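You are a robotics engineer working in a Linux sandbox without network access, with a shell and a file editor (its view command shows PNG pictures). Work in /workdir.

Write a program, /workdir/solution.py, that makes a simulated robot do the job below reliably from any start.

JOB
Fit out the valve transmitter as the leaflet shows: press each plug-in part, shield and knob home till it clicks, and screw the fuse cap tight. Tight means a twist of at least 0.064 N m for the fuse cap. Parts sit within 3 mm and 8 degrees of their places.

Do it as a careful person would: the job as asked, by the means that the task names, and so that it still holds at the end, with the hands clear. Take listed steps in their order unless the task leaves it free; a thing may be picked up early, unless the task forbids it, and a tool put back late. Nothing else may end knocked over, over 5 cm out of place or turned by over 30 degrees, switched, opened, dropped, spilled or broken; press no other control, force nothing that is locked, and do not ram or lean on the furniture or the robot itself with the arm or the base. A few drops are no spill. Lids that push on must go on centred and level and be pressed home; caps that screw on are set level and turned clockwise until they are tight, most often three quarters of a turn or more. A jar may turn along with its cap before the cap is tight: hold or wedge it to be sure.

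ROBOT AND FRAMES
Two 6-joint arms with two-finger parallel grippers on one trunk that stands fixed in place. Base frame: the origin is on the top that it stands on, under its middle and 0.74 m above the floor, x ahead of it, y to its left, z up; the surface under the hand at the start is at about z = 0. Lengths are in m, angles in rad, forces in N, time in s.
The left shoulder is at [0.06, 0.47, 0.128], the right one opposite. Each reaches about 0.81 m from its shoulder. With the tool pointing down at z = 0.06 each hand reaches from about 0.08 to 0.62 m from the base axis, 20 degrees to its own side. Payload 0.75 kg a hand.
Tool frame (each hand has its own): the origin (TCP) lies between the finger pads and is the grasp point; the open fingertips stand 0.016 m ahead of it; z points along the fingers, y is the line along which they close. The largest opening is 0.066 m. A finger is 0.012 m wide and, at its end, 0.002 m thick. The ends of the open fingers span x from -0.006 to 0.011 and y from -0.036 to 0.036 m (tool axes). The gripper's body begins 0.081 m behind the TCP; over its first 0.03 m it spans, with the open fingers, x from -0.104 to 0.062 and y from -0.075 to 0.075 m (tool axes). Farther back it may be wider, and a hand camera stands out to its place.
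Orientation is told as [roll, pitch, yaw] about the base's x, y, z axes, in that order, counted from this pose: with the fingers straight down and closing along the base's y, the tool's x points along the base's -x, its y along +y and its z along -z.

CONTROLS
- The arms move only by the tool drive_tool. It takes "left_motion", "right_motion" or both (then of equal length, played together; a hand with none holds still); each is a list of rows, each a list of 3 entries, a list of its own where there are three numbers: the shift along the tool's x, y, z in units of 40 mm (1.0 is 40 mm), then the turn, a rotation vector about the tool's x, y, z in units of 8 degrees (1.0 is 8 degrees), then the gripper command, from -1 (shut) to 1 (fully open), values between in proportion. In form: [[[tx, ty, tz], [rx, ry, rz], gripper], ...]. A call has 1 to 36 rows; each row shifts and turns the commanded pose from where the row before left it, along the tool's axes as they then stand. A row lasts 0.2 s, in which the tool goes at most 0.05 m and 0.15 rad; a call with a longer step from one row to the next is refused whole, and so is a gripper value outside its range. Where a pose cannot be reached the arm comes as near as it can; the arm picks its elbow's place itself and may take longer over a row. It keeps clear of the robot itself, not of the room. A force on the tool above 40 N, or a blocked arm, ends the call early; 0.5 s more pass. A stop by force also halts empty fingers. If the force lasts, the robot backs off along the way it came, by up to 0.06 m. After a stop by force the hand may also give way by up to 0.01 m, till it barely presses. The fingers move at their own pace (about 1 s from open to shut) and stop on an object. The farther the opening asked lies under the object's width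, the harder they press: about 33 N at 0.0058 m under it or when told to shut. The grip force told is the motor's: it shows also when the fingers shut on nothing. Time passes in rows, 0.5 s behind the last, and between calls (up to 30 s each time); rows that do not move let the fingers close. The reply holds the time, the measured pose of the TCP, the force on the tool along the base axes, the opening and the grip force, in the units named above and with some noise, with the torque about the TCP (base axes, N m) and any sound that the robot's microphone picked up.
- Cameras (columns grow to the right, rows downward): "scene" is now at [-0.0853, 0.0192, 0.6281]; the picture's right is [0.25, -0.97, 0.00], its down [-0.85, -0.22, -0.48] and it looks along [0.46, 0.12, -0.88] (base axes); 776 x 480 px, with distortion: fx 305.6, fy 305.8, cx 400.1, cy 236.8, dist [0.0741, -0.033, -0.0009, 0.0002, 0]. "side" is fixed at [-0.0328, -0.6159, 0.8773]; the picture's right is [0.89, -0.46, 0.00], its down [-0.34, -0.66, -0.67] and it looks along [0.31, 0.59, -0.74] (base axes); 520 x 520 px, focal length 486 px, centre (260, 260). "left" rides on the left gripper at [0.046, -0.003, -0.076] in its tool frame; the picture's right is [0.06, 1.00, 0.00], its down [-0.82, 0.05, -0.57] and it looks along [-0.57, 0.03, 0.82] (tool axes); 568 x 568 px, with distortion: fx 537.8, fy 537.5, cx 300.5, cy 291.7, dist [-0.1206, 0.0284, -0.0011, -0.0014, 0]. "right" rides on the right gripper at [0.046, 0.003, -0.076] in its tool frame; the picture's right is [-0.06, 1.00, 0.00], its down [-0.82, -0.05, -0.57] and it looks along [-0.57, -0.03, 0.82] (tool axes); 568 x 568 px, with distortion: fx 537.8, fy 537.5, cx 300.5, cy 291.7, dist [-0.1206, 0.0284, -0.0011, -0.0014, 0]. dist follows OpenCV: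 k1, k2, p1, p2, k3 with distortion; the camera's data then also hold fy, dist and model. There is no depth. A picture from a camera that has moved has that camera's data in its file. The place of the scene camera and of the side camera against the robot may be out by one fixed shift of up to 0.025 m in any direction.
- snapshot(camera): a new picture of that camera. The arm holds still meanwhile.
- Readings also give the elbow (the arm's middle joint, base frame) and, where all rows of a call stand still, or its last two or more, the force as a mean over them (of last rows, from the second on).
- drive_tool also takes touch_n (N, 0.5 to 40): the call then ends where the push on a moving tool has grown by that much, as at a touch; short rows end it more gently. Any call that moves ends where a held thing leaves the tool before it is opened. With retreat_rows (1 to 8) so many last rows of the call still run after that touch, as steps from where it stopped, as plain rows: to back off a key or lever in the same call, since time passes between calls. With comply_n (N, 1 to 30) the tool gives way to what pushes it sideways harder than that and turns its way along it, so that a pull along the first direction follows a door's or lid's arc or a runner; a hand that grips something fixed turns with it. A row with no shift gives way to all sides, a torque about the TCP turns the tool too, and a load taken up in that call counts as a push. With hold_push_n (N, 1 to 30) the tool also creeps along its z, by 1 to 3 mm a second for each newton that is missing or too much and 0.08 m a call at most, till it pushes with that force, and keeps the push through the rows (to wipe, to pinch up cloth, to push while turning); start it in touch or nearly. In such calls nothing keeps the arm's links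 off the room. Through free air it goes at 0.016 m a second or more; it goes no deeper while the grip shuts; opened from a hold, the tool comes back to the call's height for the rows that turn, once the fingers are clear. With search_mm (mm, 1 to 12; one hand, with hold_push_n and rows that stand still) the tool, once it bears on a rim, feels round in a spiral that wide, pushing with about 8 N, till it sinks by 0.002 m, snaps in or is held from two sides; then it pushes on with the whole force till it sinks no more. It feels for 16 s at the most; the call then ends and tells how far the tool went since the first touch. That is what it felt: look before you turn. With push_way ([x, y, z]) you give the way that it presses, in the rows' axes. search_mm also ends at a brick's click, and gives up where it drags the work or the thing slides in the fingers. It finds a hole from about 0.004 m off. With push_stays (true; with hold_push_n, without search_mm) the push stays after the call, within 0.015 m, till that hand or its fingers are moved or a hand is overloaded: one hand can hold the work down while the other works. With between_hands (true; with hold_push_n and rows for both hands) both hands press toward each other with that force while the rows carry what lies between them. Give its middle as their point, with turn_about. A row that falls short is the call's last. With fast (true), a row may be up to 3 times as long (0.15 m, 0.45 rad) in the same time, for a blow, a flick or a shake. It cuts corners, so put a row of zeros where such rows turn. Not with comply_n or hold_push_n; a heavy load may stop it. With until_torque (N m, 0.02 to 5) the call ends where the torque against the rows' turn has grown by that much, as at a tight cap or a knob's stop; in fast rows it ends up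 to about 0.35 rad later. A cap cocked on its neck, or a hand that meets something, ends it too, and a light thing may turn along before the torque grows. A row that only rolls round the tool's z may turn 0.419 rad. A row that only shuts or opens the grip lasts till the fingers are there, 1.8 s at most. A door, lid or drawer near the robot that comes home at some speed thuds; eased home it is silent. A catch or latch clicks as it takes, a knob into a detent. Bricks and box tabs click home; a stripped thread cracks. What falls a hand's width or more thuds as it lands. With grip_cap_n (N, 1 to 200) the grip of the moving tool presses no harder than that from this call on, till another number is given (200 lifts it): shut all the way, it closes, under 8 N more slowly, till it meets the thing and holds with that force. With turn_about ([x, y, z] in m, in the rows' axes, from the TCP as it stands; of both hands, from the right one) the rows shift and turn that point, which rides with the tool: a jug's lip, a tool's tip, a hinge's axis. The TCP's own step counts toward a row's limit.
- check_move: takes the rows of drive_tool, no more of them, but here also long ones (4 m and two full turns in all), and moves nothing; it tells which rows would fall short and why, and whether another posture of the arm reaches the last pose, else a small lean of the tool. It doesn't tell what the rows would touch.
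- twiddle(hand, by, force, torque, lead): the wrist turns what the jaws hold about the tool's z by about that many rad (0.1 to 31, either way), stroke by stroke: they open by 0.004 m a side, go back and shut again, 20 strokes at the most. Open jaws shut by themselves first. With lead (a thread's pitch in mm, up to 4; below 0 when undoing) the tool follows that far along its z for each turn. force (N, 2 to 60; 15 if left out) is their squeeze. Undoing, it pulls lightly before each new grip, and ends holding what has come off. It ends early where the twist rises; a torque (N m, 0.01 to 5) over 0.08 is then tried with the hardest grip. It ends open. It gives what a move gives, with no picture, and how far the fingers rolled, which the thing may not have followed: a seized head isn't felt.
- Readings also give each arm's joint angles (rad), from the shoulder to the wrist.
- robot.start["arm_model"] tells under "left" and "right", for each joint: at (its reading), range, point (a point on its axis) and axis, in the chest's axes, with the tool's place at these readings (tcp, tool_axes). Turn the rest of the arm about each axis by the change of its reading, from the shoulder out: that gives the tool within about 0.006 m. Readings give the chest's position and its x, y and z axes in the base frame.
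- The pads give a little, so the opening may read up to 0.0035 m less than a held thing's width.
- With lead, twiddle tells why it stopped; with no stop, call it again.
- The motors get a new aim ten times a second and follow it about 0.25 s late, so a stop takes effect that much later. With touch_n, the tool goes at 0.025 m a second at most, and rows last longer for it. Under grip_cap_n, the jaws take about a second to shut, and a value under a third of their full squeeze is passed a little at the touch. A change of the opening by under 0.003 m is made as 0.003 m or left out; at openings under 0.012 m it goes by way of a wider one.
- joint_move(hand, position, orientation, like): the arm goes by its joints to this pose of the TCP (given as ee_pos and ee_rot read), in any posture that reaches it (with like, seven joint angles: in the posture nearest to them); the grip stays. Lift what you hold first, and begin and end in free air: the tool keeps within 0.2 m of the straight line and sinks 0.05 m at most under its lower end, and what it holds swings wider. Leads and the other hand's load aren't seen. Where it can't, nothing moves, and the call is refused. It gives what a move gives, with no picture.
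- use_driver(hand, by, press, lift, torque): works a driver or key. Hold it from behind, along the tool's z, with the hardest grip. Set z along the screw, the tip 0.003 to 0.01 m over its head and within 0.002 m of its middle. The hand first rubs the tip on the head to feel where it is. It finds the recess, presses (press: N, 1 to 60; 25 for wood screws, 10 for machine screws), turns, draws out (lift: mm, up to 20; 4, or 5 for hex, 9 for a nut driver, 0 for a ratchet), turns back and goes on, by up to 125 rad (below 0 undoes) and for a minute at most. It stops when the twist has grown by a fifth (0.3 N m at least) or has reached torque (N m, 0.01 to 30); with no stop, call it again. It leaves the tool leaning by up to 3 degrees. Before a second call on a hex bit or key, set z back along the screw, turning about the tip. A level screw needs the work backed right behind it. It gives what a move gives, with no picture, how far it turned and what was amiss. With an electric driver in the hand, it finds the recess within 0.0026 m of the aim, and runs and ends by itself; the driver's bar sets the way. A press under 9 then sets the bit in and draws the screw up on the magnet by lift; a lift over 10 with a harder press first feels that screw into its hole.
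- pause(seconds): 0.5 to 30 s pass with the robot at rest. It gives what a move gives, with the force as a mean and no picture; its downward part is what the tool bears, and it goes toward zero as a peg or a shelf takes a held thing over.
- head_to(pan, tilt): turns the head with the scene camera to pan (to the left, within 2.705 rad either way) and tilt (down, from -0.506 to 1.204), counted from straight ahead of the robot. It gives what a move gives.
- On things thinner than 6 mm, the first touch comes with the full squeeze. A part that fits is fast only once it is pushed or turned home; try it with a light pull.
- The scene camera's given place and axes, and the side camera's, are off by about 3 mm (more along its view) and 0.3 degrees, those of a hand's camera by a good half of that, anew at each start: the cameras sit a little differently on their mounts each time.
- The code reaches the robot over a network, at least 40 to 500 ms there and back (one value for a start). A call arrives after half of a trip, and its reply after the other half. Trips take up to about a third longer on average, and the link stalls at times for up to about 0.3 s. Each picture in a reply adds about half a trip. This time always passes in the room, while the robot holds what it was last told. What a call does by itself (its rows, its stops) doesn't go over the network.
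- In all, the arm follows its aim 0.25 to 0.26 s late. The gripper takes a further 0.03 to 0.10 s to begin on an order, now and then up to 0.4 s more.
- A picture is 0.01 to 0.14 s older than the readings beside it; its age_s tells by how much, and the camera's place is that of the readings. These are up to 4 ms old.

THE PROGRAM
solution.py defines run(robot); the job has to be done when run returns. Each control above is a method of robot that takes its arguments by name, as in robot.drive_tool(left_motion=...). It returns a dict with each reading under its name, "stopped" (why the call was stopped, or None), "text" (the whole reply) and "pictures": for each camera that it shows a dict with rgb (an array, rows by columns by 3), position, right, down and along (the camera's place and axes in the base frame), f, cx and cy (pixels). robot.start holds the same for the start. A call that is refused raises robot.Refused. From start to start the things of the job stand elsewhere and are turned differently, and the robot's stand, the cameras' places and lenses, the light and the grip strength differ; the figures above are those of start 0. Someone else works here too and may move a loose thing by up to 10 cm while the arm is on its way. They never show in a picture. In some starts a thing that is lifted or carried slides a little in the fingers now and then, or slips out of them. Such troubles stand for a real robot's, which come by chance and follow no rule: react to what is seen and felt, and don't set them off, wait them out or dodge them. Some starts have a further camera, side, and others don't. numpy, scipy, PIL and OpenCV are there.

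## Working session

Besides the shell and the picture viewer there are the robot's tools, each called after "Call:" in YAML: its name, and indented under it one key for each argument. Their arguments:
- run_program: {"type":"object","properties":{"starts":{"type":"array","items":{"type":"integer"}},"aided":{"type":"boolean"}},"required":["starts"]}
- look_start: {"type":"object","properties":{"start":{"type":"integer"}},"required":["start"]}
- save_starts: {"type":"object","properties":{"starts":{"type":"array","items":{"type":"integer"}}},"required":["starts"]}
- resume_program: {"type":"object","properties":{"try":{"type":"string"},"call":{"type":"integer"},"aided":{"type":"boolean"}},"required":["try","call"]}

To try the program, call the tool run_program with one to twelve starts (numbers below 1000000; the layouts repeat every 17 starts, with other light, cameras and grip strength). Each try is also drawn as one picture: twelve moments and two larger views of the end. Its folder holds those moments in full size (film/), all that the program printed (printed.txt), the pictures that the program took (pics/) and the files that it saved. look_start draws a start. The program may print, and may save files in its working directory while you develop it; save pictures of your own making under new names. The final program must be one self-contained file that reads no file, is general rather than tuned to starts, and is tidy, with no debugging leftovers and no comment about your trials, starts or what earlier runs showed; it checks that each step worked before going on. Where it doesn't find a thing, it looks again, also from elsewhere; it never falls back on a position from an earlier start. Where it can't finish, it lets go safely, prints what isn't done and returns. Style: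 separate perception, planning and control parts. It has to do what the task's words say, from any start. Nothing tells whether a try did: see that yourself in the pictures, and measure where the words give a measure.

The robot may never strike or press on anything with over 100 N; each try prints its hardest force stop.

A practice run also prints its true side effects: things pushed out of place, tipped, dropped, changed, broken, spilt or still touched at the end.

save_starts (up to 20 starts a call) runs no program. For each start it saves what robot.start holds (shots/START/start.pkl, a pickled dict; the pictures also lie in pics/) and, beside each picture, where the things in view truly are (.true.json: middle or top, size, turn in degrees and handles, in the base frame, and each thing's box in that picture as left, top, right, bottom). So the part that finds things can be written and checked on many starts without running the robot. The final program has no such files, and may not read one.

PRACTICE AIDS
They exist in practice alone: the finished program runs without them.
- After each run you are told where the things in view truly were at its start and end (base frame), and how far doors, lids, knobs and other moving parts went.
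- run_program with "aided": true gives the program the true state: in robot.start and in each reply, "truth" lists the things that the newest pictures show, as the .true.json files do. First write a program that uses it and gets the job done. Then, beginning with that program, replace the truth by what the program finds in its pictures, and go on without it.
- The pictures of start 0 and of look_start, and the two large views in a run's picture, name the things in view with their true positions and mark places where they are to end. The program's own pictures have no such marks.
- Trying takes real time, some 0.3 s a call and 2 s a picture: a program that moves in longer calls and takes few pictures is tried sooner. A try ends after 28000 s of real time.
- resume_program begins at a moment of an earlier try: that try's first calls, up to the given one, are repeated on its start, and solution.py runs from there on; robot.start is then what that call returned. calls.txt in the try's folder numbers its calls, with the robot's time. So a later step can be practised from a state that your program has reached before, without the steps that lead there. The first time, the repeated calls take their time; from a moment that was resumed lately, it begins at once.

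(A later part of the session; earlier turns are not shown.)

```bash
cd /workdir; cat src/i_detect.py src/k_bench.py src/n_views.py
```

```text
# ======================================================================
# Perception: measuring a part
# ======================================================================

VIEW_SLACK = np.array([0.0004] * 3 + [0.002] * 3)


def pose_prior(kind, pose, frame, spread):
    """What is known of a part's pose, in its own frame, if it may be off by a spread in another frame."""
    carry = adjoint(inverse(frame) @ pose)
    return carry.T @ np.diag(np.asarray(spread, float) ** -2) @ carry + np.diag([0] * 5 + [1e8 * kind.is_round])


def resting_prior(part, reach=0.004, turn=0.1):
    return pose_prior(part.kind, part.pose, shift(*part.middle), (reach, reach, 0.0008, 0.008, 0.008, turn))


def fit_views(pictures, outline, guess, prior, widths, screens=(), slack=VIEW_SLACK):
    """Fits one pose to several pictures, each of which may be a little off; gives it and how each picture sees it."""
    own_prior = np.diag(slack ** -2)
    pose, errors = guess, np.zeros((len(pictures), 6))

    def as_seen():
        return [p.pose @ from_vector(error) @ inverse(p.pose) @ pose for p, error in zip(pictures, errors)]

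    for width in widths:
        views = []
        for index, (picture, seen) in enumerate(zip(pictures, as_seen())):
            match = EdgeMatch(picture, outline, seen, width * picture.sharpness(seen), screens)
            if match.count >= 8:
                views.append((index, match, adjoint(inverse(seen) @ picture.pose)))
        drift, change, steps = to_vector(inverse(guess) @ pose), np.zeros(6), np.zeros_like(errors)
        for _ in range(3):
            matrix, vector, solvers = prior.copy(), -prior @ drift, []
            for index, match, carry in views:
                information, pull, _ = match.equations(change + carry @ steps[index])
                own = np.linalg.inv(carry.T @ information @ carry + own_prior)
                own_pull, link = carry.T @ pull - own_prior @ errors[index], information @ carry
                matrix += information - link @ own @ link.T
                vector += pull - link @ own @ own_pull
                solvers.append((index, own, own_pull, link))
            change = np.linalg.solve(matrix, vector)
            for index, own, own_pull, link in solvers:
                steps[index] = own @ (own_pull - link.T @ change)
        pose, errors = pose @ from_vector(change), errors + steps
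    return pose, as_seen()


def edge_evidence(picture, outline, pose, screens=()):
    """For each edge point in sight, how clearly the picture has an edge there that runs the right way, from 0 to 1."""
    _, pixels, tangents = edge_samples(picture, outline, pose, screens)
    if not len(pixels):
        return np.zeros(0)
    normals = np.c_[-tangents[:, 1], tangents[:, 0]]
    grid = np.stack(np.meshgrid(np.arange(-2, 3), (-1.5, 0, 1.5)), -1).reshape(-1, 2)
    patches = sample_image(picture.tones, pixels[:, None] + grid[:, :1] * normals[:, None] + grid[:, 1:] * tangents[:, None])
    patches = patches.reshape(-1, 3, 5, 3)
    across = np.linalg.norm((patches[:, :, 2:] - patches[:, :, :-2]).mean(1), axis=2).max(1) / 2
    along = np.linalg.norm((patches[:, 2, 1:4] - patches[:, 0, 1:4]).mean(1), axis=1) / 3
    edge = np.maximum(across - 2 * along - 0.4, 0)
    return edge / (edge + 2.5)


def colour_features(rgb):
    red, green, blue = np.moveaxis(np.log(rgb.astype(np.float32) + 4), -1, 0)
    return np.stack([red - green, blue - green, (red + green + blue) / 3], -1)


def colour_match(features, colour):
    return np.exp(-0.25 * (((features - np.float32(colour[0])) / np.float32(colour[1])) ** 2).sum(-1))


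def seen_colours(picture, kind, pose, screens):
    """The colour, against the table's, of each coloured stretch of a part; nan where it is out of sight."""
    eye = (inverse(pose) @ picture.pose[:, 3])[:3]
    colours = np.full((len(kind.colours), 3), np.nan)
    for row, (bottom, top, _) in zip(colours, kind.colours):
        grid = np.meshgrid(*[np.linspace(-0.45, 0.45, 3) * half for half in kind.half], np.linspace(bottom, top, 4))
        points = np.stack(grid, -1).reshape(-1, 3) * MM
        if abs(pose[Z, Z]) < 0.7:
            points[:, :2] += 0.6 * unit(eye[:2]) * kind.half * MM
        world = move_points(pose, points)
        pixels = picture.project(world)
        shows = picture.shows(pixels) & ~screened(world, picture.pose[:3, 3], screens)
        if shows.mean() > 0.6:
            row[:] = np.median(colour_features(sample_image(picture.rgb, pixels[None, shows])[0]), 0) - picture.table
    return colours


def best_pictures(pictures, point, screens, count):
    """The pictures that show a point best."""
    showing = [p for p in pictures if p.shows(p.project(point), 25) and (inverse(p.pose) @ np.r_[point, 1])[Z] > 0.03
               and not screened(point[None], p.pose[:3, 3], screens)[0]]
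    return sorted(showing, key=lambda p: np.linalg.norm(p.pose[:3, 3] - point))[:count]


def appraise(part, pictures, screens, widths=(2.5, 1.6, 1)):
    """Refines the pose of a part on the table, and scores how well its edges and colours match."""
    kind = part.kind
    pictures = best_pictures(pictures, part.middle, screens, 5)
    part.pose, seen = fit_views(pictures, kind.outline, part.pose, resting_prior(part), widths, screens)
    edges = [edge_evidence(p, kind.outline, pose, screens) for p, pose in zip(pictures, seen)]
    colours = [seen_colours(p, kind, pose, screens) for p, pose in zip(pictures, seen)]
    matches = []
    for index, (_, _, colour) in enumerate(kind.colours):
        found = [row[index] for row in colours if not np.isnan(row[index, 0])]
        matches.append(colour_match(np.median(found, 0), colour) if found else 0.4)
    edge = np.concatenate(edges + [np.zeros(30)]).mean()
    part.score = float(edge * np.mean(matches) ** 0.5)
    return part


# ======================================================================
# Perception: finding parts on the table
# ======================================================================

CELL = 0.0015
LEAST_SCORE = 0.25
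LEVELS = np.array([0, 5, 10, 15, 20, 30, 38]) * MM


class TopView:
    """Edges and colours of many pictures, laid together on level planes over a patch of the table."""

    def __init__(self, pictures, low, high, screens, is_open):
        self.low = np.array(low)
        self.x, self.y = np.meshgrid(*[np.arange(a, b, CELL) for a, b in zip(low, high)])
        self.is_open = is_open(np.stack([self.x, self.y, np.full_like(self.x, 0.005)], -1))
        edges = np.zeros((len(LEVELS), 8) + self.x.shape, np.float32)
        colours = np.zeros((len(LEVELS),) + self.x.shape + (3,), np.float32)
        weights = np.full((len(LEVELS),) + self.x.shape, 1e-3, np.float32)
        for picture in pictures:
            for level, height in enumerate(LEVELS):
                window, pixels, weight = self.coverage(picture, height, screens)
                if window is not None:
                    edges[level][(slice(None),) + window] += weight * oriented_edges(sample_image(picture.tones, pixels))
                    features = colour_features(sample_image(picture.rgb, pixels)) - picture.table
                    colours[level][window] += weight[..., None] * features
                    weights[level][window] += weight
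        self.edges = edges / (weights[:, None] + 0.25)
        self.colours = colours / weights[..., None]

    def coverage(self, picture, height, screens):
        """The cells that a picture shows at a height: their window, their pixels and how well they are seen."""
        coarse = np.stack(np.broadcast_arrays(self.x[::4, ::4], self.y[::4, ::4], height), -1)
        eye = picture.pose[:3, 3]
        steep = unit(eye - coarse)[..., Z]
        shows = picture.shows(picture.project(coarse)) & (steep > 0.6) & ((coarse - eye) @ picture.pose[:3, Z] > 0.03)
        shows[shows] = ~screened(coarse[shows], eye, screens)
        if not shows.any():
            return None, None, None
        rows, columns = np.nonzero(shows)
        window = np.s_[4 * rows.min():4 * rows.max() + 1, 4 * columns.min():4 * columns.max() + 1]
        pixels = picture.project(np.stack(np.broadcast_arrays(self.x[window], self.y[window], height), -1))
        weight = np.kron(shows * steep ** 4, np.ones((4, 4)))[window] * picture.shows(pixels)
        return window, pixels, cv2.erode(weight.astype(np.float32), np.ones((3, 3)))

    def summed(self, maps, offsets):
        """For each cell, the mean of what the maps hold at the offsets from it."""
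        total = np.zeros(self.x.shape, np.float32)
        rows, columns = total.shape
        for image, (dx, dy) in zip(maps, np.round(offsets / CELL).astype(int)):
            total[max(-dy, 0):rows - max(dy, 0), max(-dx, 0):columns - max(dx, 0)] += \
                image[max(dy, 0):rows + min(dy, 0), max(dx, 0):columns + min(dx, 0)]
        return total / len(offsets)

    def scores(self, kind, pose, tints):
        """How much each cell looks like the middle of a part in this pose."""
        points, directions = kind.outline.seen_from((inverse(pose) @ (0, 0, 5, 1))[:3])
        points, directions = move_points(pose, points), directions @ pose[:3, :3].T
        kept = np.flatnonzero(np.abs(directions[:, Z]) < 0.8)
        kept = kept[::max(len(kept) // 45, 1)]
        levels, ways = np.abs(points[kept, Z:] - LEVELS).argmin(1), direction_bins(directions[kept, :2])
        edge = self.summed([self.edges[level, way] for level, way in zip(levels, ways)], points[kept, :2])
        spots = [(tint, (pose @ (0, 0, z * MM, 1))[:2]) for tint, (bottom, top, _) in zip(tints, kind.colours)
                 for z in np.linspace(bottom, top, 3)]
        tint = self.summed([image for image, _ in spots], np.array([offset for _, offset in spots]))
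        return edge * np.sqrt(tint + 0.05)

    def candidates(self, kind, posture, count):
        """The likeliest places of a kind of part in a posture."""
        rest = resting_pose(kind, posture)
        upright = abs(rest[Z, Z]) > 0.7
        level = np.abs((kind.height if upright else 2 * rest[Z, 3] / MM - 2) * MM - LEVELS).argmin()
        tints = [cv2.blur(colour_match(self.colours[level], colour), (3, 3)) for _, _, colour in kind.colours]
        turns = [0.0] if upright and kind.is_round else np.arange(0, 360, 6 if kind.height > 55 else 10) * DEG
        best, best_turn = np.zeros(self.x.shape, np.float32), np.zeros(self.x.shape)
        for turn in turns:
            scores = self.scores(kind, spin(Z, turn) @ rest, tints) * self.is_open
            best_turn[scores > best] = turn
            best = np.maximum(best, scores)
        found = []
        for _ in range(count):
            cell = np.unravel_index(best.argmax(), best.shape)
            pose = shift(self.x[cell], self.y[cell]) @ spin(Z, best_turn[cell]) @ rest
            found.append(Part(kind, pose, posture, float(best[cell])))
            best[np.hypot(self.x - self.x[cell], self.y - self.y[cell]) < 0.012] = 0
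        return found

    def leave_out(self, part):
        points = np.stack([self.x, self.y, np.full_like(self.x, part.middle[Z])], -1)
        self.is_open &= part.solids()[0].distance(points) > 0.003


def marks_evidence(pictures, kind, pose, screens):
    """The summed evidence for a part's one-ended details, and the number of points that it rests on."""
    prior = pose_prior(kind, pose, pose, [0.001] * 3 + [0.01] * 3)
    seen = fit_views(pictures, kind.outline, pose, prior, (1.2, 0.8), screens)[1]
    evidence = np.concatenate([edge_evidence(p, kind.marks, view, screens) for p, view in zip(pictures, seen)])
    return evidence.sum(), len(evidence)


def right_way_round(part, pictures, screens):
    """Of a lying part and the same part turned end for end, the one that matches better, and by how much."""
    turned = part.pose @ shift(z=part.kind.height * MM) @ spin(int(np.abs(part.pose[Z, :2]).argmax()), np.pi)
    both = [appraise(Part(part.kind, pose, part.posture), pictures, screens) for pose in (part.pose, turned)]
    merits = np.array([candidate.score for candidate in both])
    near = best_pictures(pictures, part.middle, screens, 5)
    if part.kind.marks is not None and near:
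        for index, candidate in enumerate(both):
            total, count = marks_evidence(near, part.kind, candidate.pose, screens)
            merits[index] += (total + 0.1 * 10) / (count + 10)
    return both[merits.argmax()], np.ptp(merits)


def find_parts(view, pictures, screens, lacking, known, any_posture):
    """Looks for so many parts of each kind, the biggest first, apart from the known ones."""
    found = []
    for part in known:
        view.leave_out(part)
    for kind in sorted((KINDS[name] for name in lacking), key=lambda k: -k.height * np.prod(k.half)):
        postures = postures_of(kind) if any_posture else postures_of(kind)[:1]
        candidates = [appraise(candidate, pictures, screens) for posture in postures
                      for candidate in view.candidates(kind, posture, lacking[kind.name] + 2)]
        chosen = []
        for part in sorted(candidates, key=lambda candidate: -candidate.score):
            clashes = any(part.overlaps(other) for other in known + found + chosen)
            if part.score > LEAST_SCORE and not clashes and len(chosen) < lacking[kind.name]:
                chosen.append(part if abs(part.pose[Z, Z]) > 0.7 else right_way_round(part, pictures, screens)[0])
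                view.leave_out(part)
        found += chosen
    return found


# ======================================================================
# Perception: what is known of the bench
# ======================================================================

UNKNOWN_HEIGHT = 0.045
# Until the chassis and the leaflet are found, the arms stay out of everywhere that they may be.
UNKNOWN_SOLIDS = [Solid.box(shift(), (0.17, 0.48), (-0.22, 0.25), (0, 0.115)),
                  Solid.box(shift(), (0.46, 0.9), (-0.32, 0.35), (0, 0.14)),
                  Solid.box(shift(), (0.52, 0.9), (-0.32, 0.35), (0, 0.29)),
                  Solid.box(shift(), (-1, 1), (0.585, 0.9), (0, 1)), Solid.box(shift(), (0.68, 1), (-1, 1), (0, 1))]


class Bench:
    def __init__(self):
        self.calibration = None
        self.leaflet = None
        self.surveyed = False
        self.parts = []
        self.table_colours = dict.fromkeys(SIDES, np.zeros(3))

    @property
    def chassis(self):
        return self.calibration.chassis

    def fixtures(self):
        if self.leaflet is None:
            return list(UNKNOWN_SOLIDS)
        return chassis_solids(self.chassis) + [leaflet_solid(self.leaflet)]

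    def solids(self, without=None):
        """Everything that is in an arm's way."""
        lying_about = [part for part in self.parts if part is not without and part.pose is not None]
        return self.fixtures() + [solid for part in lying_about for solid in part.solids()]

    def screens(self):
        return [(BULK_OUTLINE, self.chassis), (LEAFLET_OUTLINE, self.leaflet)]

    def is_open(self, points, margin=0.0):
        """Which points, just over the table, are clear of its fixtures."""
        on_table = (points - self.chassis[:3, 3]) @ self.chassis[:3, :2] / MM
        free = ((on_table > TABLE[0]) & (on_table < TABLE[1])).all(-1)
        in_leaflet = (points - self.leaflet[:3, 3]) @ self.leaflet[:3, :2] / MM
        free &= (in_leaflet[..., X] < 0) | (np.abs(in_leaflet[..., Y]) > LEAFLET_SIZE[1] / 2)
        bulk = [box_solid(self.chassis, corners) for corners in [FOOTPRINT] + RACKS]
        for solid in bulk + POLE_SOLIDS + base_solids("left") + base_solids("right"):
            free &= solid.distance(points) > margin
        return free

    def open_table(self, spacing, margin=0.0):
        """A grid of points just over the table, where there are no fixtures."""
        x, y = np.meshgrid(*[np.arange(low * MM, high * MM, spacing) for low, high in zip(*TABLE)])
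        points = move_points(self.chassis, np.c_[x.ravel(), y.ravel(), np.full(x.size, 0.01 - DECK_HEIGHT)])
        return points[self.is_open(points, margin) & (points[:, X] > -0.02)]

    def note_table_colour(self, picture):
        points = self.open_table(0.012, 0.004) * (1, 1, 0)
        pixels = picture.project(points)
        shows = picture.shows(pixels) & ((points - picture.pose[:3, 3]) @ picture.pose[:3, Z] > 0.03)
        shows[shows] = ~screened(points[shows], picture.pose[:3, 3], self.screens(), 0.003)
        if shows.sum() > 25:
            colours = colour_features(sample_image(picture.rgb, pixels[None, shows])[0])
            self.table_colours[picture.side] = np.median(colours, 0)
        picture.table = self.table_colours[picture.side]


# ======================================================================
# Planning: where to look from
# ======================================================================

def camera_ring(target, distances, tilts, bearings=12, rolls=12):
    """Camera poses that look at a target from above and from all round."""
    grid = np.meshgrid(distances, np.array(tilts) * DEG, np.arange(bearings) * 2 * np.pi / bearings,
                       np.arange(rolls) * 2 * np.pi / rolls)
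    distance, tilt, bearing, roll = (column.ravel() for column in grid)
    cameras = shift(*target) @ spin(Z, bearing) @ spin(Y, tilt) @ shift(z=distance) @ spin(X, np.pi) @ spin(Z, roll)
    return cameras[(tilt > 0) | (bearing == 0)]


def reachable_views(space, mount, cameras):
    """Those cameras that the arm can safely take up, and its postures for them."""
    q = space.kinematics.joints(cameras @ inverse(mount))
    usable = space.joint_room(q) > 0.04
    usable[usable] = space.clearance(q[usable], FULL_OPENING) > 0.015
    return cameras[usable], q[usable]


def nearest_first(start, postures):
    """The postures in an order that makes for a short tour."""
    left, tour = list(postures), []
    while left:
        start = left.pop(int(np.argmin([joint_distance(start, q) for q in left])))
        tour.append(start)
    return tour


def calibration_views(space, mount, chassis, count, taken):
    """Views of the chassis in postures that differ as much as may be."""
    rings = [camera_ring((chassis @ (0, y, 0, 1))[:3], (0.2, 0.26), (15, 35, 50)) for y in (-0.04, 0.04)]
    postures = reachable_views(space, mount, np.concatenate(rings))[1]
    chosen = list(taken)
    for _ in range(min(count, len(postures))):
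        unlike = np.linalg.norm((postures[:, None] - chosen) * (2, 1, 1, 1, 1, 0.7), axis=2).min(1)
        chosen.append(postures[unlike.argmax()])
    return chosen[len(taken):]


def in_sight(picture, cameras, points, screens):
    """For each camera pose, which points it would show well; the picture lends its lens and finger mask."""
    seen = move_points(inverse(cameras), points)
    pixels = picture.pixels(seen)
    shows = seen[..., Z] > 0.05
    for step in ((0, 0), (-22, 0), (22, 0), (0, 22), (0, -22)):
        shows &= picture.shows(pixels + step)
    eyes = cameras[:, :3, 3]
    shows &= unit(eyes[:, None] - points)[..., Z] > np.cos(42 * DEG)
    for row, eye in zip(shows, eyes):
        row[row] = ~screened(points[row], eye, screens, 6 * MM)
    return shows


def covering_views(views, sights, wanted, least_gain):
    """Picks views, (camera, item) pairs, until each point is in sight as often as wanted, as far as that goes."""
    wanted, sights, chosen = wanted.copy(), sights.copy(), []
    eyes = np.array([camera[:3, 3] for camera, _ in views])
    while len(views):
        gain = sights @ np.maximum(wanted, 0) ** 2
        best = gain.argmax()
        if gain[best] < least_gain:
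            break
        chosen.append(views[best][1])
        wanted -= sights[best]
        sights[np.linalg.norm(eyes - eyes[best], axis=1) < 0.07] &= ~sights[best]
    return chosen
```

```bash
cd /workdir; cat src/m_paths.py src/o_grasps.py src/r_arm.py
```

```text
# ======================================================================
# Planning: free space and paths
# ======================================================================

FAR = 0.04
TRAVEL_CLEARANCE = 0.012
JOINT_WEIGHT = np.array([1.6, 1.6, 1.3, 0.8, 0.8, 0.6])
NO_LOAD = np.zeros((0, 4))


def arm_balls(kinematics, q, opening, load=NO_LOAD):
    """Centres (..., n, 3) and radii (n) of the balls on the upper arm, the forearm and the hand."""
    hand = np.concatenate([GRIPPER_BALLS, finger_balls(opening), load])
    groups = zip(kinematics.links(q), (UPPER_ARM_BALLS, FOREARM_BALLS, hand))
    return [(move_points(pose, balls[:, :3]), balls[:, 3]) for pose, balls in groups]


def gap_between(centres, radii, other_centres, other_radii):
    squares = (centres ** 2).sum(-1)[..., :, None] + (other_centres ** 2).sum(-1)[..., None, :]
    apart = np.sqrt(np.maximum(squares - 2 * centres @ np.swapaxes(other_centres, -1, -2), 0))
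    return (apart - radii[:, None] - other_radii).min((-1, -2), initial=FAR + 0.02)


def gap_to_solids(centres, radii, solids, gap):
    """Narrows the gaps found so far, up to FAR, by those between each set of balls (m, n, 3) and the solids."""
    gap = np.minimum(gap, FAR)
    low, high = (centres - radii[:, None]).min(1), (centres + radii[:, None]).max(1)
    for solid in solids:
        middle = solid.pose[:3, 3]
        apart = np.maximum(low - middle - solid.extent, middle - solid.extent - high).max(1)
        near = (apart < gap) & (gap > -0.006)
        if near.any():
            gap[near] = np.minimum(gap[near], (solid.distance(centres[near]) - radii).min(1))
    return gap


class FreeSpace:
    """What one arm has to keep clear of at present."""

    def __init__(self, kinematics, offsets, table_height, solids, other_q):
        side = kinematics.side
        self.side, self.kinematics, self.table_height = side, kinematics, table_height
        self.low, self.high = JOINT_RANGE[side] + offsets
        self.solids = solids + base_solids(OTHER_SIDE[side]) + POLE_SOLIDS
        groups = arm_balls(NOMINAL[OTHER_SIDE[side]], other_q, FULL_OPENING)
        centres, radii = (np.concatenate(column) for column in zip(*groups))
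        self.other_arm = centres[radii > 0.012], radii[radii > 0.012] + 0.03

    def joint_room(self, q):
        """How far the joint nearest to its limit is from it; negative where q is out of range."""
        return np.nan_to_num(np.minimum(q - self.low, self.high - q).min(-1), nan=-1.0)

    def clearance(self, q, opening, load=NO_LOAD):
        """The least gap, up to FAR, at each of the postures q (m, 6); negative where one is not usable."""
        return self.gaps(q, opening, load).min(0)

    def gaps(self, q, opening, load=NO_LOAD):
        """As clearance, with the gap between the table and the fingertips or their load told apart."""
        gaps = np.full((2, len(q)), -1.0)
        usable = np.flatnonzero(self.joint_room(q) > 0)
        for start in range(0, len(usable), 400):
            chunk = usable[start:start + 400]
            gaps[:, chunk] = self._gaps(q[chunk], opening, load)
        return gaps

    def _gaps(self, q, opening, load):
        upper, fore, hand = arm_balls(self.kinematics, q, opening, load)
        heights = hand[0][..., Z] - hand[1] - self.table_height
        own = len(GRIPPER_BALLS)
        gap = np.minimum(heights[:, :own].min(1), (fore[0][..., Z] - fore[1]).min(1) - self.table_height)
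        for balls, solids in ((hand, self.solids + base_solids(self.side)), (fore, self.solids), (upper, self.solids)):
            gap = gap_to_solids(*balls, solids, gap)
        clear = gap > -0.002
        bulky = hand[1] > 0.012
        upper, fore = (upper[0][clear], upper[1]), (fore[0][clear], fore[1])
        body = hand[0][clear][:, bulky], hand[1][bulky]
        sticking_out = hand[0][clear, :own - 3], hand[1][:own - 3]
        gap[clear] = np.min([gap[clear], gap_between(*body, *upper) - 0.015, gap_between(*sticking_out, *fore) + 0.025,
                             gap_between(*body, *self.other_arm), gap_between(*fore, *self.other_arm)], axis=0)
        return gap, heights[:, own:].min(1)


def joint_distance(a, b):
    return np.linalg.norm((a - b) * JOINT_WEIGHT, axis=-1)


def joint_line(start, end, step=0.03):
    return np.linspace(start, end, int(joint_distance(start, end) / step) + 2)


def straight_line(kinematics, start, end, step=0.004):
    """Postures that take the tool straight from one pose to another."""
    change = to_vector(inverse(start) @ end)
    count = int(max(np.linalg.norm(change[:3]), 0.1 * np.linalg.norm(change[3:])) / step) + 2
    return kinematics.joints(np.array([blend(start, end, share) for share in np.linspace(0, 1, count)]))


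class PathFinder:
    """Finds a way between two postures, as a list of corners in joint space."""

    def __init__(self, space, start, goal, opening, load):
        self.space, self.opening, self.load = space, opening, load
        self.ends = np.array([start, goal])
        self.end_gaps = space.clearance(self.ends, opening, load)
        self.random = np.random.default_rng(0)

    def is_free(self, a, b):
        line = joint_line(a, b)
        from_ends = joint_distance(line[:, None], self.ends)
        needed = np.minimum(TRAVEL_CLEARANCE, (self.end_gaps - 0.001 + 0.03 * from_ends).min(1))
        return (self.space.clearance(line, self.opening, self.load) >= needed).all()

    def raised(self, q):
        """Postures with the tool straight above where it is at q."""
        kinematics = self.space.kinematics
        above = kinematics.joints(shift(z=np.array([0.03, 0.07, 0.12])) @ kinematics.tool(q))
        return [q] + [p for p in above if self.space.joint_room(p) > 0 and self.is_free(q, p)]

    def find(self):
        start, goal = self.ends
        if self.is_free(start, goal):
            return [start, goal]
        trees = [[[end, p] for p in self.raised(end)] for end in (start, goal)]
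        for a, b in sorted(itertools.product(*trees), key=lambda pair: sum(joint_distance(*w) for w in pair)):
            if self.is_free(a[-1], b[-1]):
                return self.shortened(a + b[::-1])
        for round_number in range(600):
            low = np.maximum(self.ends.min(0) - 0.3 - round_number / 200, self.space.low)
            high = np.minimum(self.ends.max(0) + 0.3 + round_number / 200, self.space.high)
            sample = self.random.uniform(low, high)
            if self.space.clearance(sample[None], self.opening, self.load)[0] < TRAVEL_CLEARANCE:
                continue
            ways = [self.extend(tree, sample) for tree in trees]
            if all(ways):
                return self.shortened(ways[0] + ways[1][::-1])
        return None

    def extend(self, tree, sample):
        for way in sorted(tree, key=lambda w: joint_distance(w[-1], sample))[:3]:
            if self.is_free(way[-1], sample):
                tree.append(way + [sample])
                return tree[-1]
        return None

    def shortened(self, corners):
        for _ in range(2):
            dense = [q for a, b in zip(corners, corners[1:]) for q in joint_line(a, b, 0.4)[:-1]] + [corners[-1]]
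            corners, i = [dense[0]], 0
            while i < len(dense) - 1:
                i = next((j for j in range(len(dense) - 1, i + 1, -1) if self.is_free(dense[i], dense[j])), i + 1)
                corners.append(dense[i])
            corners.reverse()
        return corners


# ======================================================================
# Planning: how to hold a part
# ======================================================================

FINGER_CORNERS = np.array([(x, 0, z) for z, least, most, _ in FINGER for x in (least, most)])
LEAST_GAP = 0.0008
RISE = 0.035


def pad_points(step=0.001, border=0.0015):
    """Points on the part of a finger's face that can be relied on to hold."""
    heights = np.arange(FINGER[0, 0] - border, -0.012, -step)
    least, most = (np.interp(-heights, -FINGER[:, 0], FINGER[:, column]) for column in (1, 2))
    return np.array([(x, 0, z) for z, a, b in zip(heights, least, most) for x in np.arange(a + border, b - border, step)])


PAD = pad_points()


@dataclass
class Grasps:
    """Ways to hold a kind of part: tool poses in its frame, the width held and how badly each one holds."""
    poses: np.ndarray
    widths: np.ndarray
    costs: np.ndarray

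    def __getitem__(self, index):
        return Grasps(self.poses[index], self.widths[index], self.costs[index])

    def __len__(self):
        return len(self.costs)


def hold_costs(kind, across, poses):
    """How badly the pads hold in each of the tool poses; across is the part's half size along the pads."""
    bottom, top, _ = HOLDS[kind.name]
    pads = move_points(poses, PAD) / MM
    touch = (np.abs(pads[..., X]) < (1.0 if kind.is_round else across - 1)) & (pads[..., Z] > bottom) & (pads[..., Z] < top)
    count = touch.sum(1) + 1e-9
    centre = (pads * touch[..., None]).sum(1) / count[:, None]
    lever = (np.linalg.norm(pads - centre[:, None], axis=2) * touch).sum(1) / count
    costs = 6 / np.clip(lever, 0.1, 4.5) + 0.25 * np.abs(centre[:, X]) + 0.01 * np.abs(centre[:, Z] - 0.6 * kind.height)
    return np.where(lever > 1.2, costs, np.inf)


def grasps_of(kind, lowest, lying):
    """For each tilt of the tool against the part's axis, a few good holds with the fingers above a height."""
    rows = []
    for way, width in enumerate(HOLDS[kind.name][2][:1 if kind.half[X] == kind.half[Y] else 2]):
        across = kind.half[way]
        x, z = np.meshgrid(np.arange(-18, 18.1, 1), np.arange(lowest, kind.height + 12, 1.5))
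        for tilt in np.arange(-100, 101, 5) * DEG:
            poses = shift(x.ravel() * MM, 0, z.ravel() * MM) @ spin(Y, tilt) @ FINGERS_DOWN
            corners = move_points(poses, FINGER_CORNERS) / MM
            usable = corners[..., Z].min(1) > lowest
            if lying:
                usable &= (-np.sign(tilt + 1e-9) * corners[..., X]).max(1) < across - 1.3
            poses, reach = poses[usable], corners[usable, :, Z].min(1)
            costs = hold_costs(kind, across, poses) + 0.3 * (tilt / (60 * DEG)) ** 2
            for least_height in np.arange(lowest, kind.height, max(4, kind.height / 9)):
                band = np.where((reach >= least_height) & (reach < least_height + max(4, kind.height / 9)), costs, np.inf)
                if len(band) and band.min() < 7:
                    rows.append((spin(Z, way * np.pi / 2) @ poses[band.argmin()], width * MM, band.min()))
    return Grasps(*(np.array(column) for column in zip(*rows)))


def like_turns(kind):
    """The turns about its axis that leave a part looking the same."""
    count = 24 if kind.is_round else 4 if kind.half[X] == kind.half[Y] else 2
    return spin(Z, np.arange(count) * 2 * np.pi / count)


@dataclass
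class Access:
    """For each grasp, the best way for one arm to be at a part in some place."""
    costs: np.ndarray
    poses: np.ndarray       # the part's pose, turned about its axis to suit
    openings: np.ndarray


def access(space, kind, pose, grasps, rise=RISE, near=None):
    """Which grasps an arm can take up on a part at a pose, coming straight down from a rise above."""
    turned = pose @ like_turns(kind)
    tools = turned @ grasps.poses[:, None]
    q = space.kinematics.joints(tools)
    room = np.minimum(space.joint_room(q), space.joint_room(space.kinematics.joints(shift(z=rise) @ tools)))
    slant = np.abs(tools[..., Z, Y])
    costs = 0.1 / np.maximum(room, 1e-3) + 4 * slant ** 2 + 0.15 * q[..., 3] ** 2 + 0.03 * q[..., 5] ** 2
    costs += 0.1 / np.maximum(np.nan_to_num(2.95 - q[..., 2]), 1e-3)
    costs[~(room > 0.025) | (slant > 0.55) | (tools[..., Z, Z] > 0.05)] = np.inf
    openings = np.zeros(costs.shape)
    gaps = np.full(costs.shape, np.inf)
    for width in np.unique(grasps.widths):
        left = np.isfinite(costs) & (grasps.widths == width)[:, None]
        for spare, penalty in ((0.016, 0), (0.007, 1)):
            index = np.nonzero(left)
            gap, tip_gap = space.gaps(q[index], min(width + spare, FULL_OPENING))
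            cost = np.where((gap > LEAST_GAP) & (tip_gap > LEAST_GAP), penalty + 0.008 / np.maximum(gap, 1e-4), np.inf)
            better = cost < gaps[index]
            gaps[index] = np.minimum(gaps[index], cost)
            openings[index] = np.where(better, min(width + spare, FULL_OPENING), openings[index])
            left[index] = (cost > 2) & (gap > -0.006) & (tip_gap > -0.003)
    costs = costs + gaps
    best = costs.argmin(1)
    rows = np.arange(len(grasps))
    return Access(costs[rows, best], turned[best], openings[rows, best])


# ======================================================================
# Control: one arm
# ======================================================================

ROW_SHIFT, ROW_TURN = 0.04, 8 * DEG
MAX_ROWS = 36
# For each joint: torque to the radian, its lag at rest and through friction, and how far these vary between arms.
STIFFNESS = np.array([170.0, 265.0, 250.0, 68.0, 120.0, 18.0])
LAGS = np.array([(0, -3.1, 4.9, 0, 0, 0), (2.6, 8.4, 6.2, 1.8, 3.0, 3.2)]) * 1e-3
LAG_SPREAD = np.array([(1, 1.3, 2.2, 1.5, 1.5, 0.7), (0.6, 1.3, 1.2, 0.9, 0.8, 0.5)]) * 1e-3
STICKING_PER_NM = np.array([0, 1.58, 0.36, 2.0, 0, 0]) * 1e-3
SAG_SHARE = 0.73


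class Arm:
    """Moves one arm by its joints, making up for their sag and friction."""

    def __init__(self, robot, side):
        self.robot, self.side = robot, side
        self.nominal = self.kinematics = NOMINAL[side]
        self.offsets = np.zeros(6)
        self.lags, self.lag_doubt = LAGS.copy(), np.diag(LAG_SPREAD.ravel() ** 2)
        self.sounds = []
        self.note(robot.start)
        self.aim = self.read_pose
        self.grip = 1.0

    def note(self, reply):
        """Takes in the readings of a reply."""
        self.reply = reply
        turn = Rotation.from_euler("xyz", reply[self.side + "_ee_rot"]).as_matrix()
        self.read_pose = make_pose(turn, reply[self.side + "_ee_pos"]) @ FINGERS_DOWN
        self.read_q = self.nominal.joints(self.read_pose)
        self.opening = reply[self.side + "_opening"]
        if reply.get("heard"):
            self.sounds.append(str(reply["heard"]))
            trace("   HEARD", reply["heard"])

    @property
    def q(self):
        return self.read_q + self.offsets

    @property
    def tool(self):
        return self.kinematics.tool(self.q)

    def joint_aim(self, q, heading=0.0, exerted=0.0):
        """The aims under which the arm is at q, with the joints going the ways of heading and exerting torques."""
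        weight = self.nominal.gravity_torque(q)
        sticking = self.lags[1] + STICKING_PER_NM * np.abs(weight - exerted)
        return q - self.offsets + self.lags[0] + (exerted - SAG_SHARE * weight) / STIFFNESS + heading * sticking

    def learn_lags(self, aim, heading):
        """Refines the lags from where a slow, free move has left the joints."""
        effect = np.c_[np.eye(6), np.diag(heading)]
        wobble = 0.004 * np.linalg.inv(self.kinematics.jacobian(self.q, self.tool[:3, 3]))[:, 3:]
        noise = wobble @ wobble.T + np.diag(0.0018 ** 2 + (2 * LAGS[1] * (heading == 0)) ** 2)
        surprise = aim - self.joint_aim(self.q, heading)
        weight = np.linalg.inv(effect @ self.lag_doubt @ effect.T + noise)
        if surprise @ weight @ surprise < 60:
            gain = self.lag_doubt @ effect.T @ weight
            self.lags += (gain @ surprise).reshape(2, 6)
            self.lag_doubt += 0.02 * np.diag(LAG_SPREAD.ravel() ** 2) - gain @ effect @ self.lag_doubt

    def relax(self):
        """Makes the present posture the commanded one."""
        q = self.joint_aim(self.q)
        aim = self.nominal.tool(q)
        angles = Rotation.from_matrix((aim @ FINGERS_DOWN)[:3, :3]).as_euler("xyz")
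        try:
            self.note(self.robot.joint_move(hand=self.side, position=aim[:3, 3].tolist(), orientation=angles.tolist(),
                                            like=np.insert(q * JOINT_SIGN[self.side], 2, 0).tolist()))
            self.aim = aim
        except self.robot.Refused as refusal:
            trace("   relax refused", refusal)
            self.aim = self.read_pose

    def send(self, aims, **options):
        """Plays joint aims, a row each. Returns why the robot stopped early, or None."""
        poses = self.nominal.tool(np.array(aims))
        for first in range(0, len(poses), MAX_ROWS):
            rows = []
            for pose in poses[first:first + MAX_ROWS]:
                step = to_vector(inverse(self.aim) @ pose)
                rows.append([(step[:3] / ROW_SHIFT).tolist(), (step[3:] / ROW_TURN).tolist(), self.grip])
                self.aim = pose
            self.note(self.robot.drive_tool(**{self.side + "_motion": rows}, **options))
            reason = self.reply["stopped"] or ("out of reach" if "out of reach" in self.reply["text"] else None)
            if reason:
                trace("   STOPPED", reason)
                self.relax()
                return reason
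        return None

    def paced(self, path, pace):
        """The postures of a path at which the rows end, easing in and out."""
        poses = self.nominal.tool(path)
        steps = inverse(poses[:-1]) @ poses[1:]
        turns = Rotation.from_matrix(steps[:, :3, :3]).magnitude()
        effort = np.max([np.linalg.norm(steps[:, :3, 3], axis=1) / ROW_SHIFT, turns / ROW_TURN * 1.1,
                         np.abs(np.diff(path, axis=0)).max(1) / 0.17], axis=0)
        done = np.r_[0, np.cumsum(effort + 1e-9)] / pace
        rows = int(np.ceil(done[-1])) + 2
        ease = np.minimum(np.minimum(np.arange(rows) + 1, rows - np.arange(rows)) / 2, 1)
        marks = np.cumsum(ease) / ease.sum() * done[-1]
        return np.array([np.interp(marks, done, column) for column in path.T]).T

    def follow(self, path, pace=0.85, learn=False):
        """Goes along closely spaced postures and comes to rest at the last."""
        postures = self.paced(np.array(path), pace)
        moves = np.diff(np.r_[[self.q], postures], axis=0)
        heading, aims = np.zeros(6), []
        for q, move in zip(postures, moves):
            heading = np.where(np.abs(move) > 1e-4, np.sign(move), heading)
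            aims.append(self.joint_aim(q, heading))
        stopped = self.send(aims + [aims[-1], self.joint_aim(postures[-1])])
        if learn and not stopped:
            self.learn_lags(aims[-1], heading)
        return stopped

    def go_straight(self, tool, pace=0.4, learn=False):
        path = straight_line(self.kinematics, self.tool, tool)
        if np.isnan(path).any():
            return "out of reach"
        return self.follow(path, pace, learn)

    def miss(self, tool, point):
        """How far a point on the tool, given in its frame, is from where it would be at that tool pose; and the turn."""
        error = to_vector(shift(*-point) @ inverse(tool) @ self.tool @ shift(*point))
        return np.r_[tool[:3, :3] @ error[:3], tool[:3, :3] @ error[3:]]

    def settle(self, tool, point=np.zeros(3), tolerance=0.001, tries=5):
        """Nudges the joints until a point on the tool is in place; says whether it got there."""
        goal = self.kinematics.joints(tool)
        for attempt in range(tries + 1):
            miss = self.miss(tool, point)
            trace("   settle", miss * 1e3, (self.q - goal) * 1e3)
            if np.linalg.norm(miss * (1, 1, 0.3, 0.03, 0.03, 0.015)) < tolerance * (1 + 0.1 * attempt):
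                return True
            if attempt == tries or np.isnan(goal).any():
                return False
            error = goal - self.q
            heading = np.where(np.abs(error) > np.maximum(0.0011, 0.25 * LAGS[1]), np.sign(error), 0)
            rest, aim = self.joint_aim(goal), self.joint_aim(goal, heading)
            if not self.send([aim, aim, aim, rest]):
                self.learn_lags(aim, heading)
        return False

    def set_grip(self, opening, **options):
        """Opens or closes the fingers; an opening of 0 grips."""
        self.grip = float(np.clip(2 * opening / FULL_OPENING - 1, -1, 1))
        self.note(self.robot.drive_tool(**{self.side + "_motion": [[[0.0] * 3, [0.0] * 3, self.grip]]}, **options))

    def blend_to(self, aim, rows):
        return self.send(list(np.linspace(self.nominal.joints(self.aim), aim, rows + 1)[1:]) + [aim])

    def push(self, tool, point, force):
        """Bears down with a force at a point of the base frame, going towards a tool pose."""
        q = self.kinematics.joints(tool)
        if np.isnan(q).any():
            return "out of reach"
        jacobian = self.kinematics.jacobian(q, point)
        heading = np.clip(np.linalg.solve(jacobian, np.r_[-UP, 0, 0, 0]) / 0.3, -1, 1)
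        return self.blend_to(self.joint_aim(q, heading, -force * jacobian[Z]), 2)

    def ease_off(self):
        self.blend_to(self.joint_aim(self.q), 3)
```

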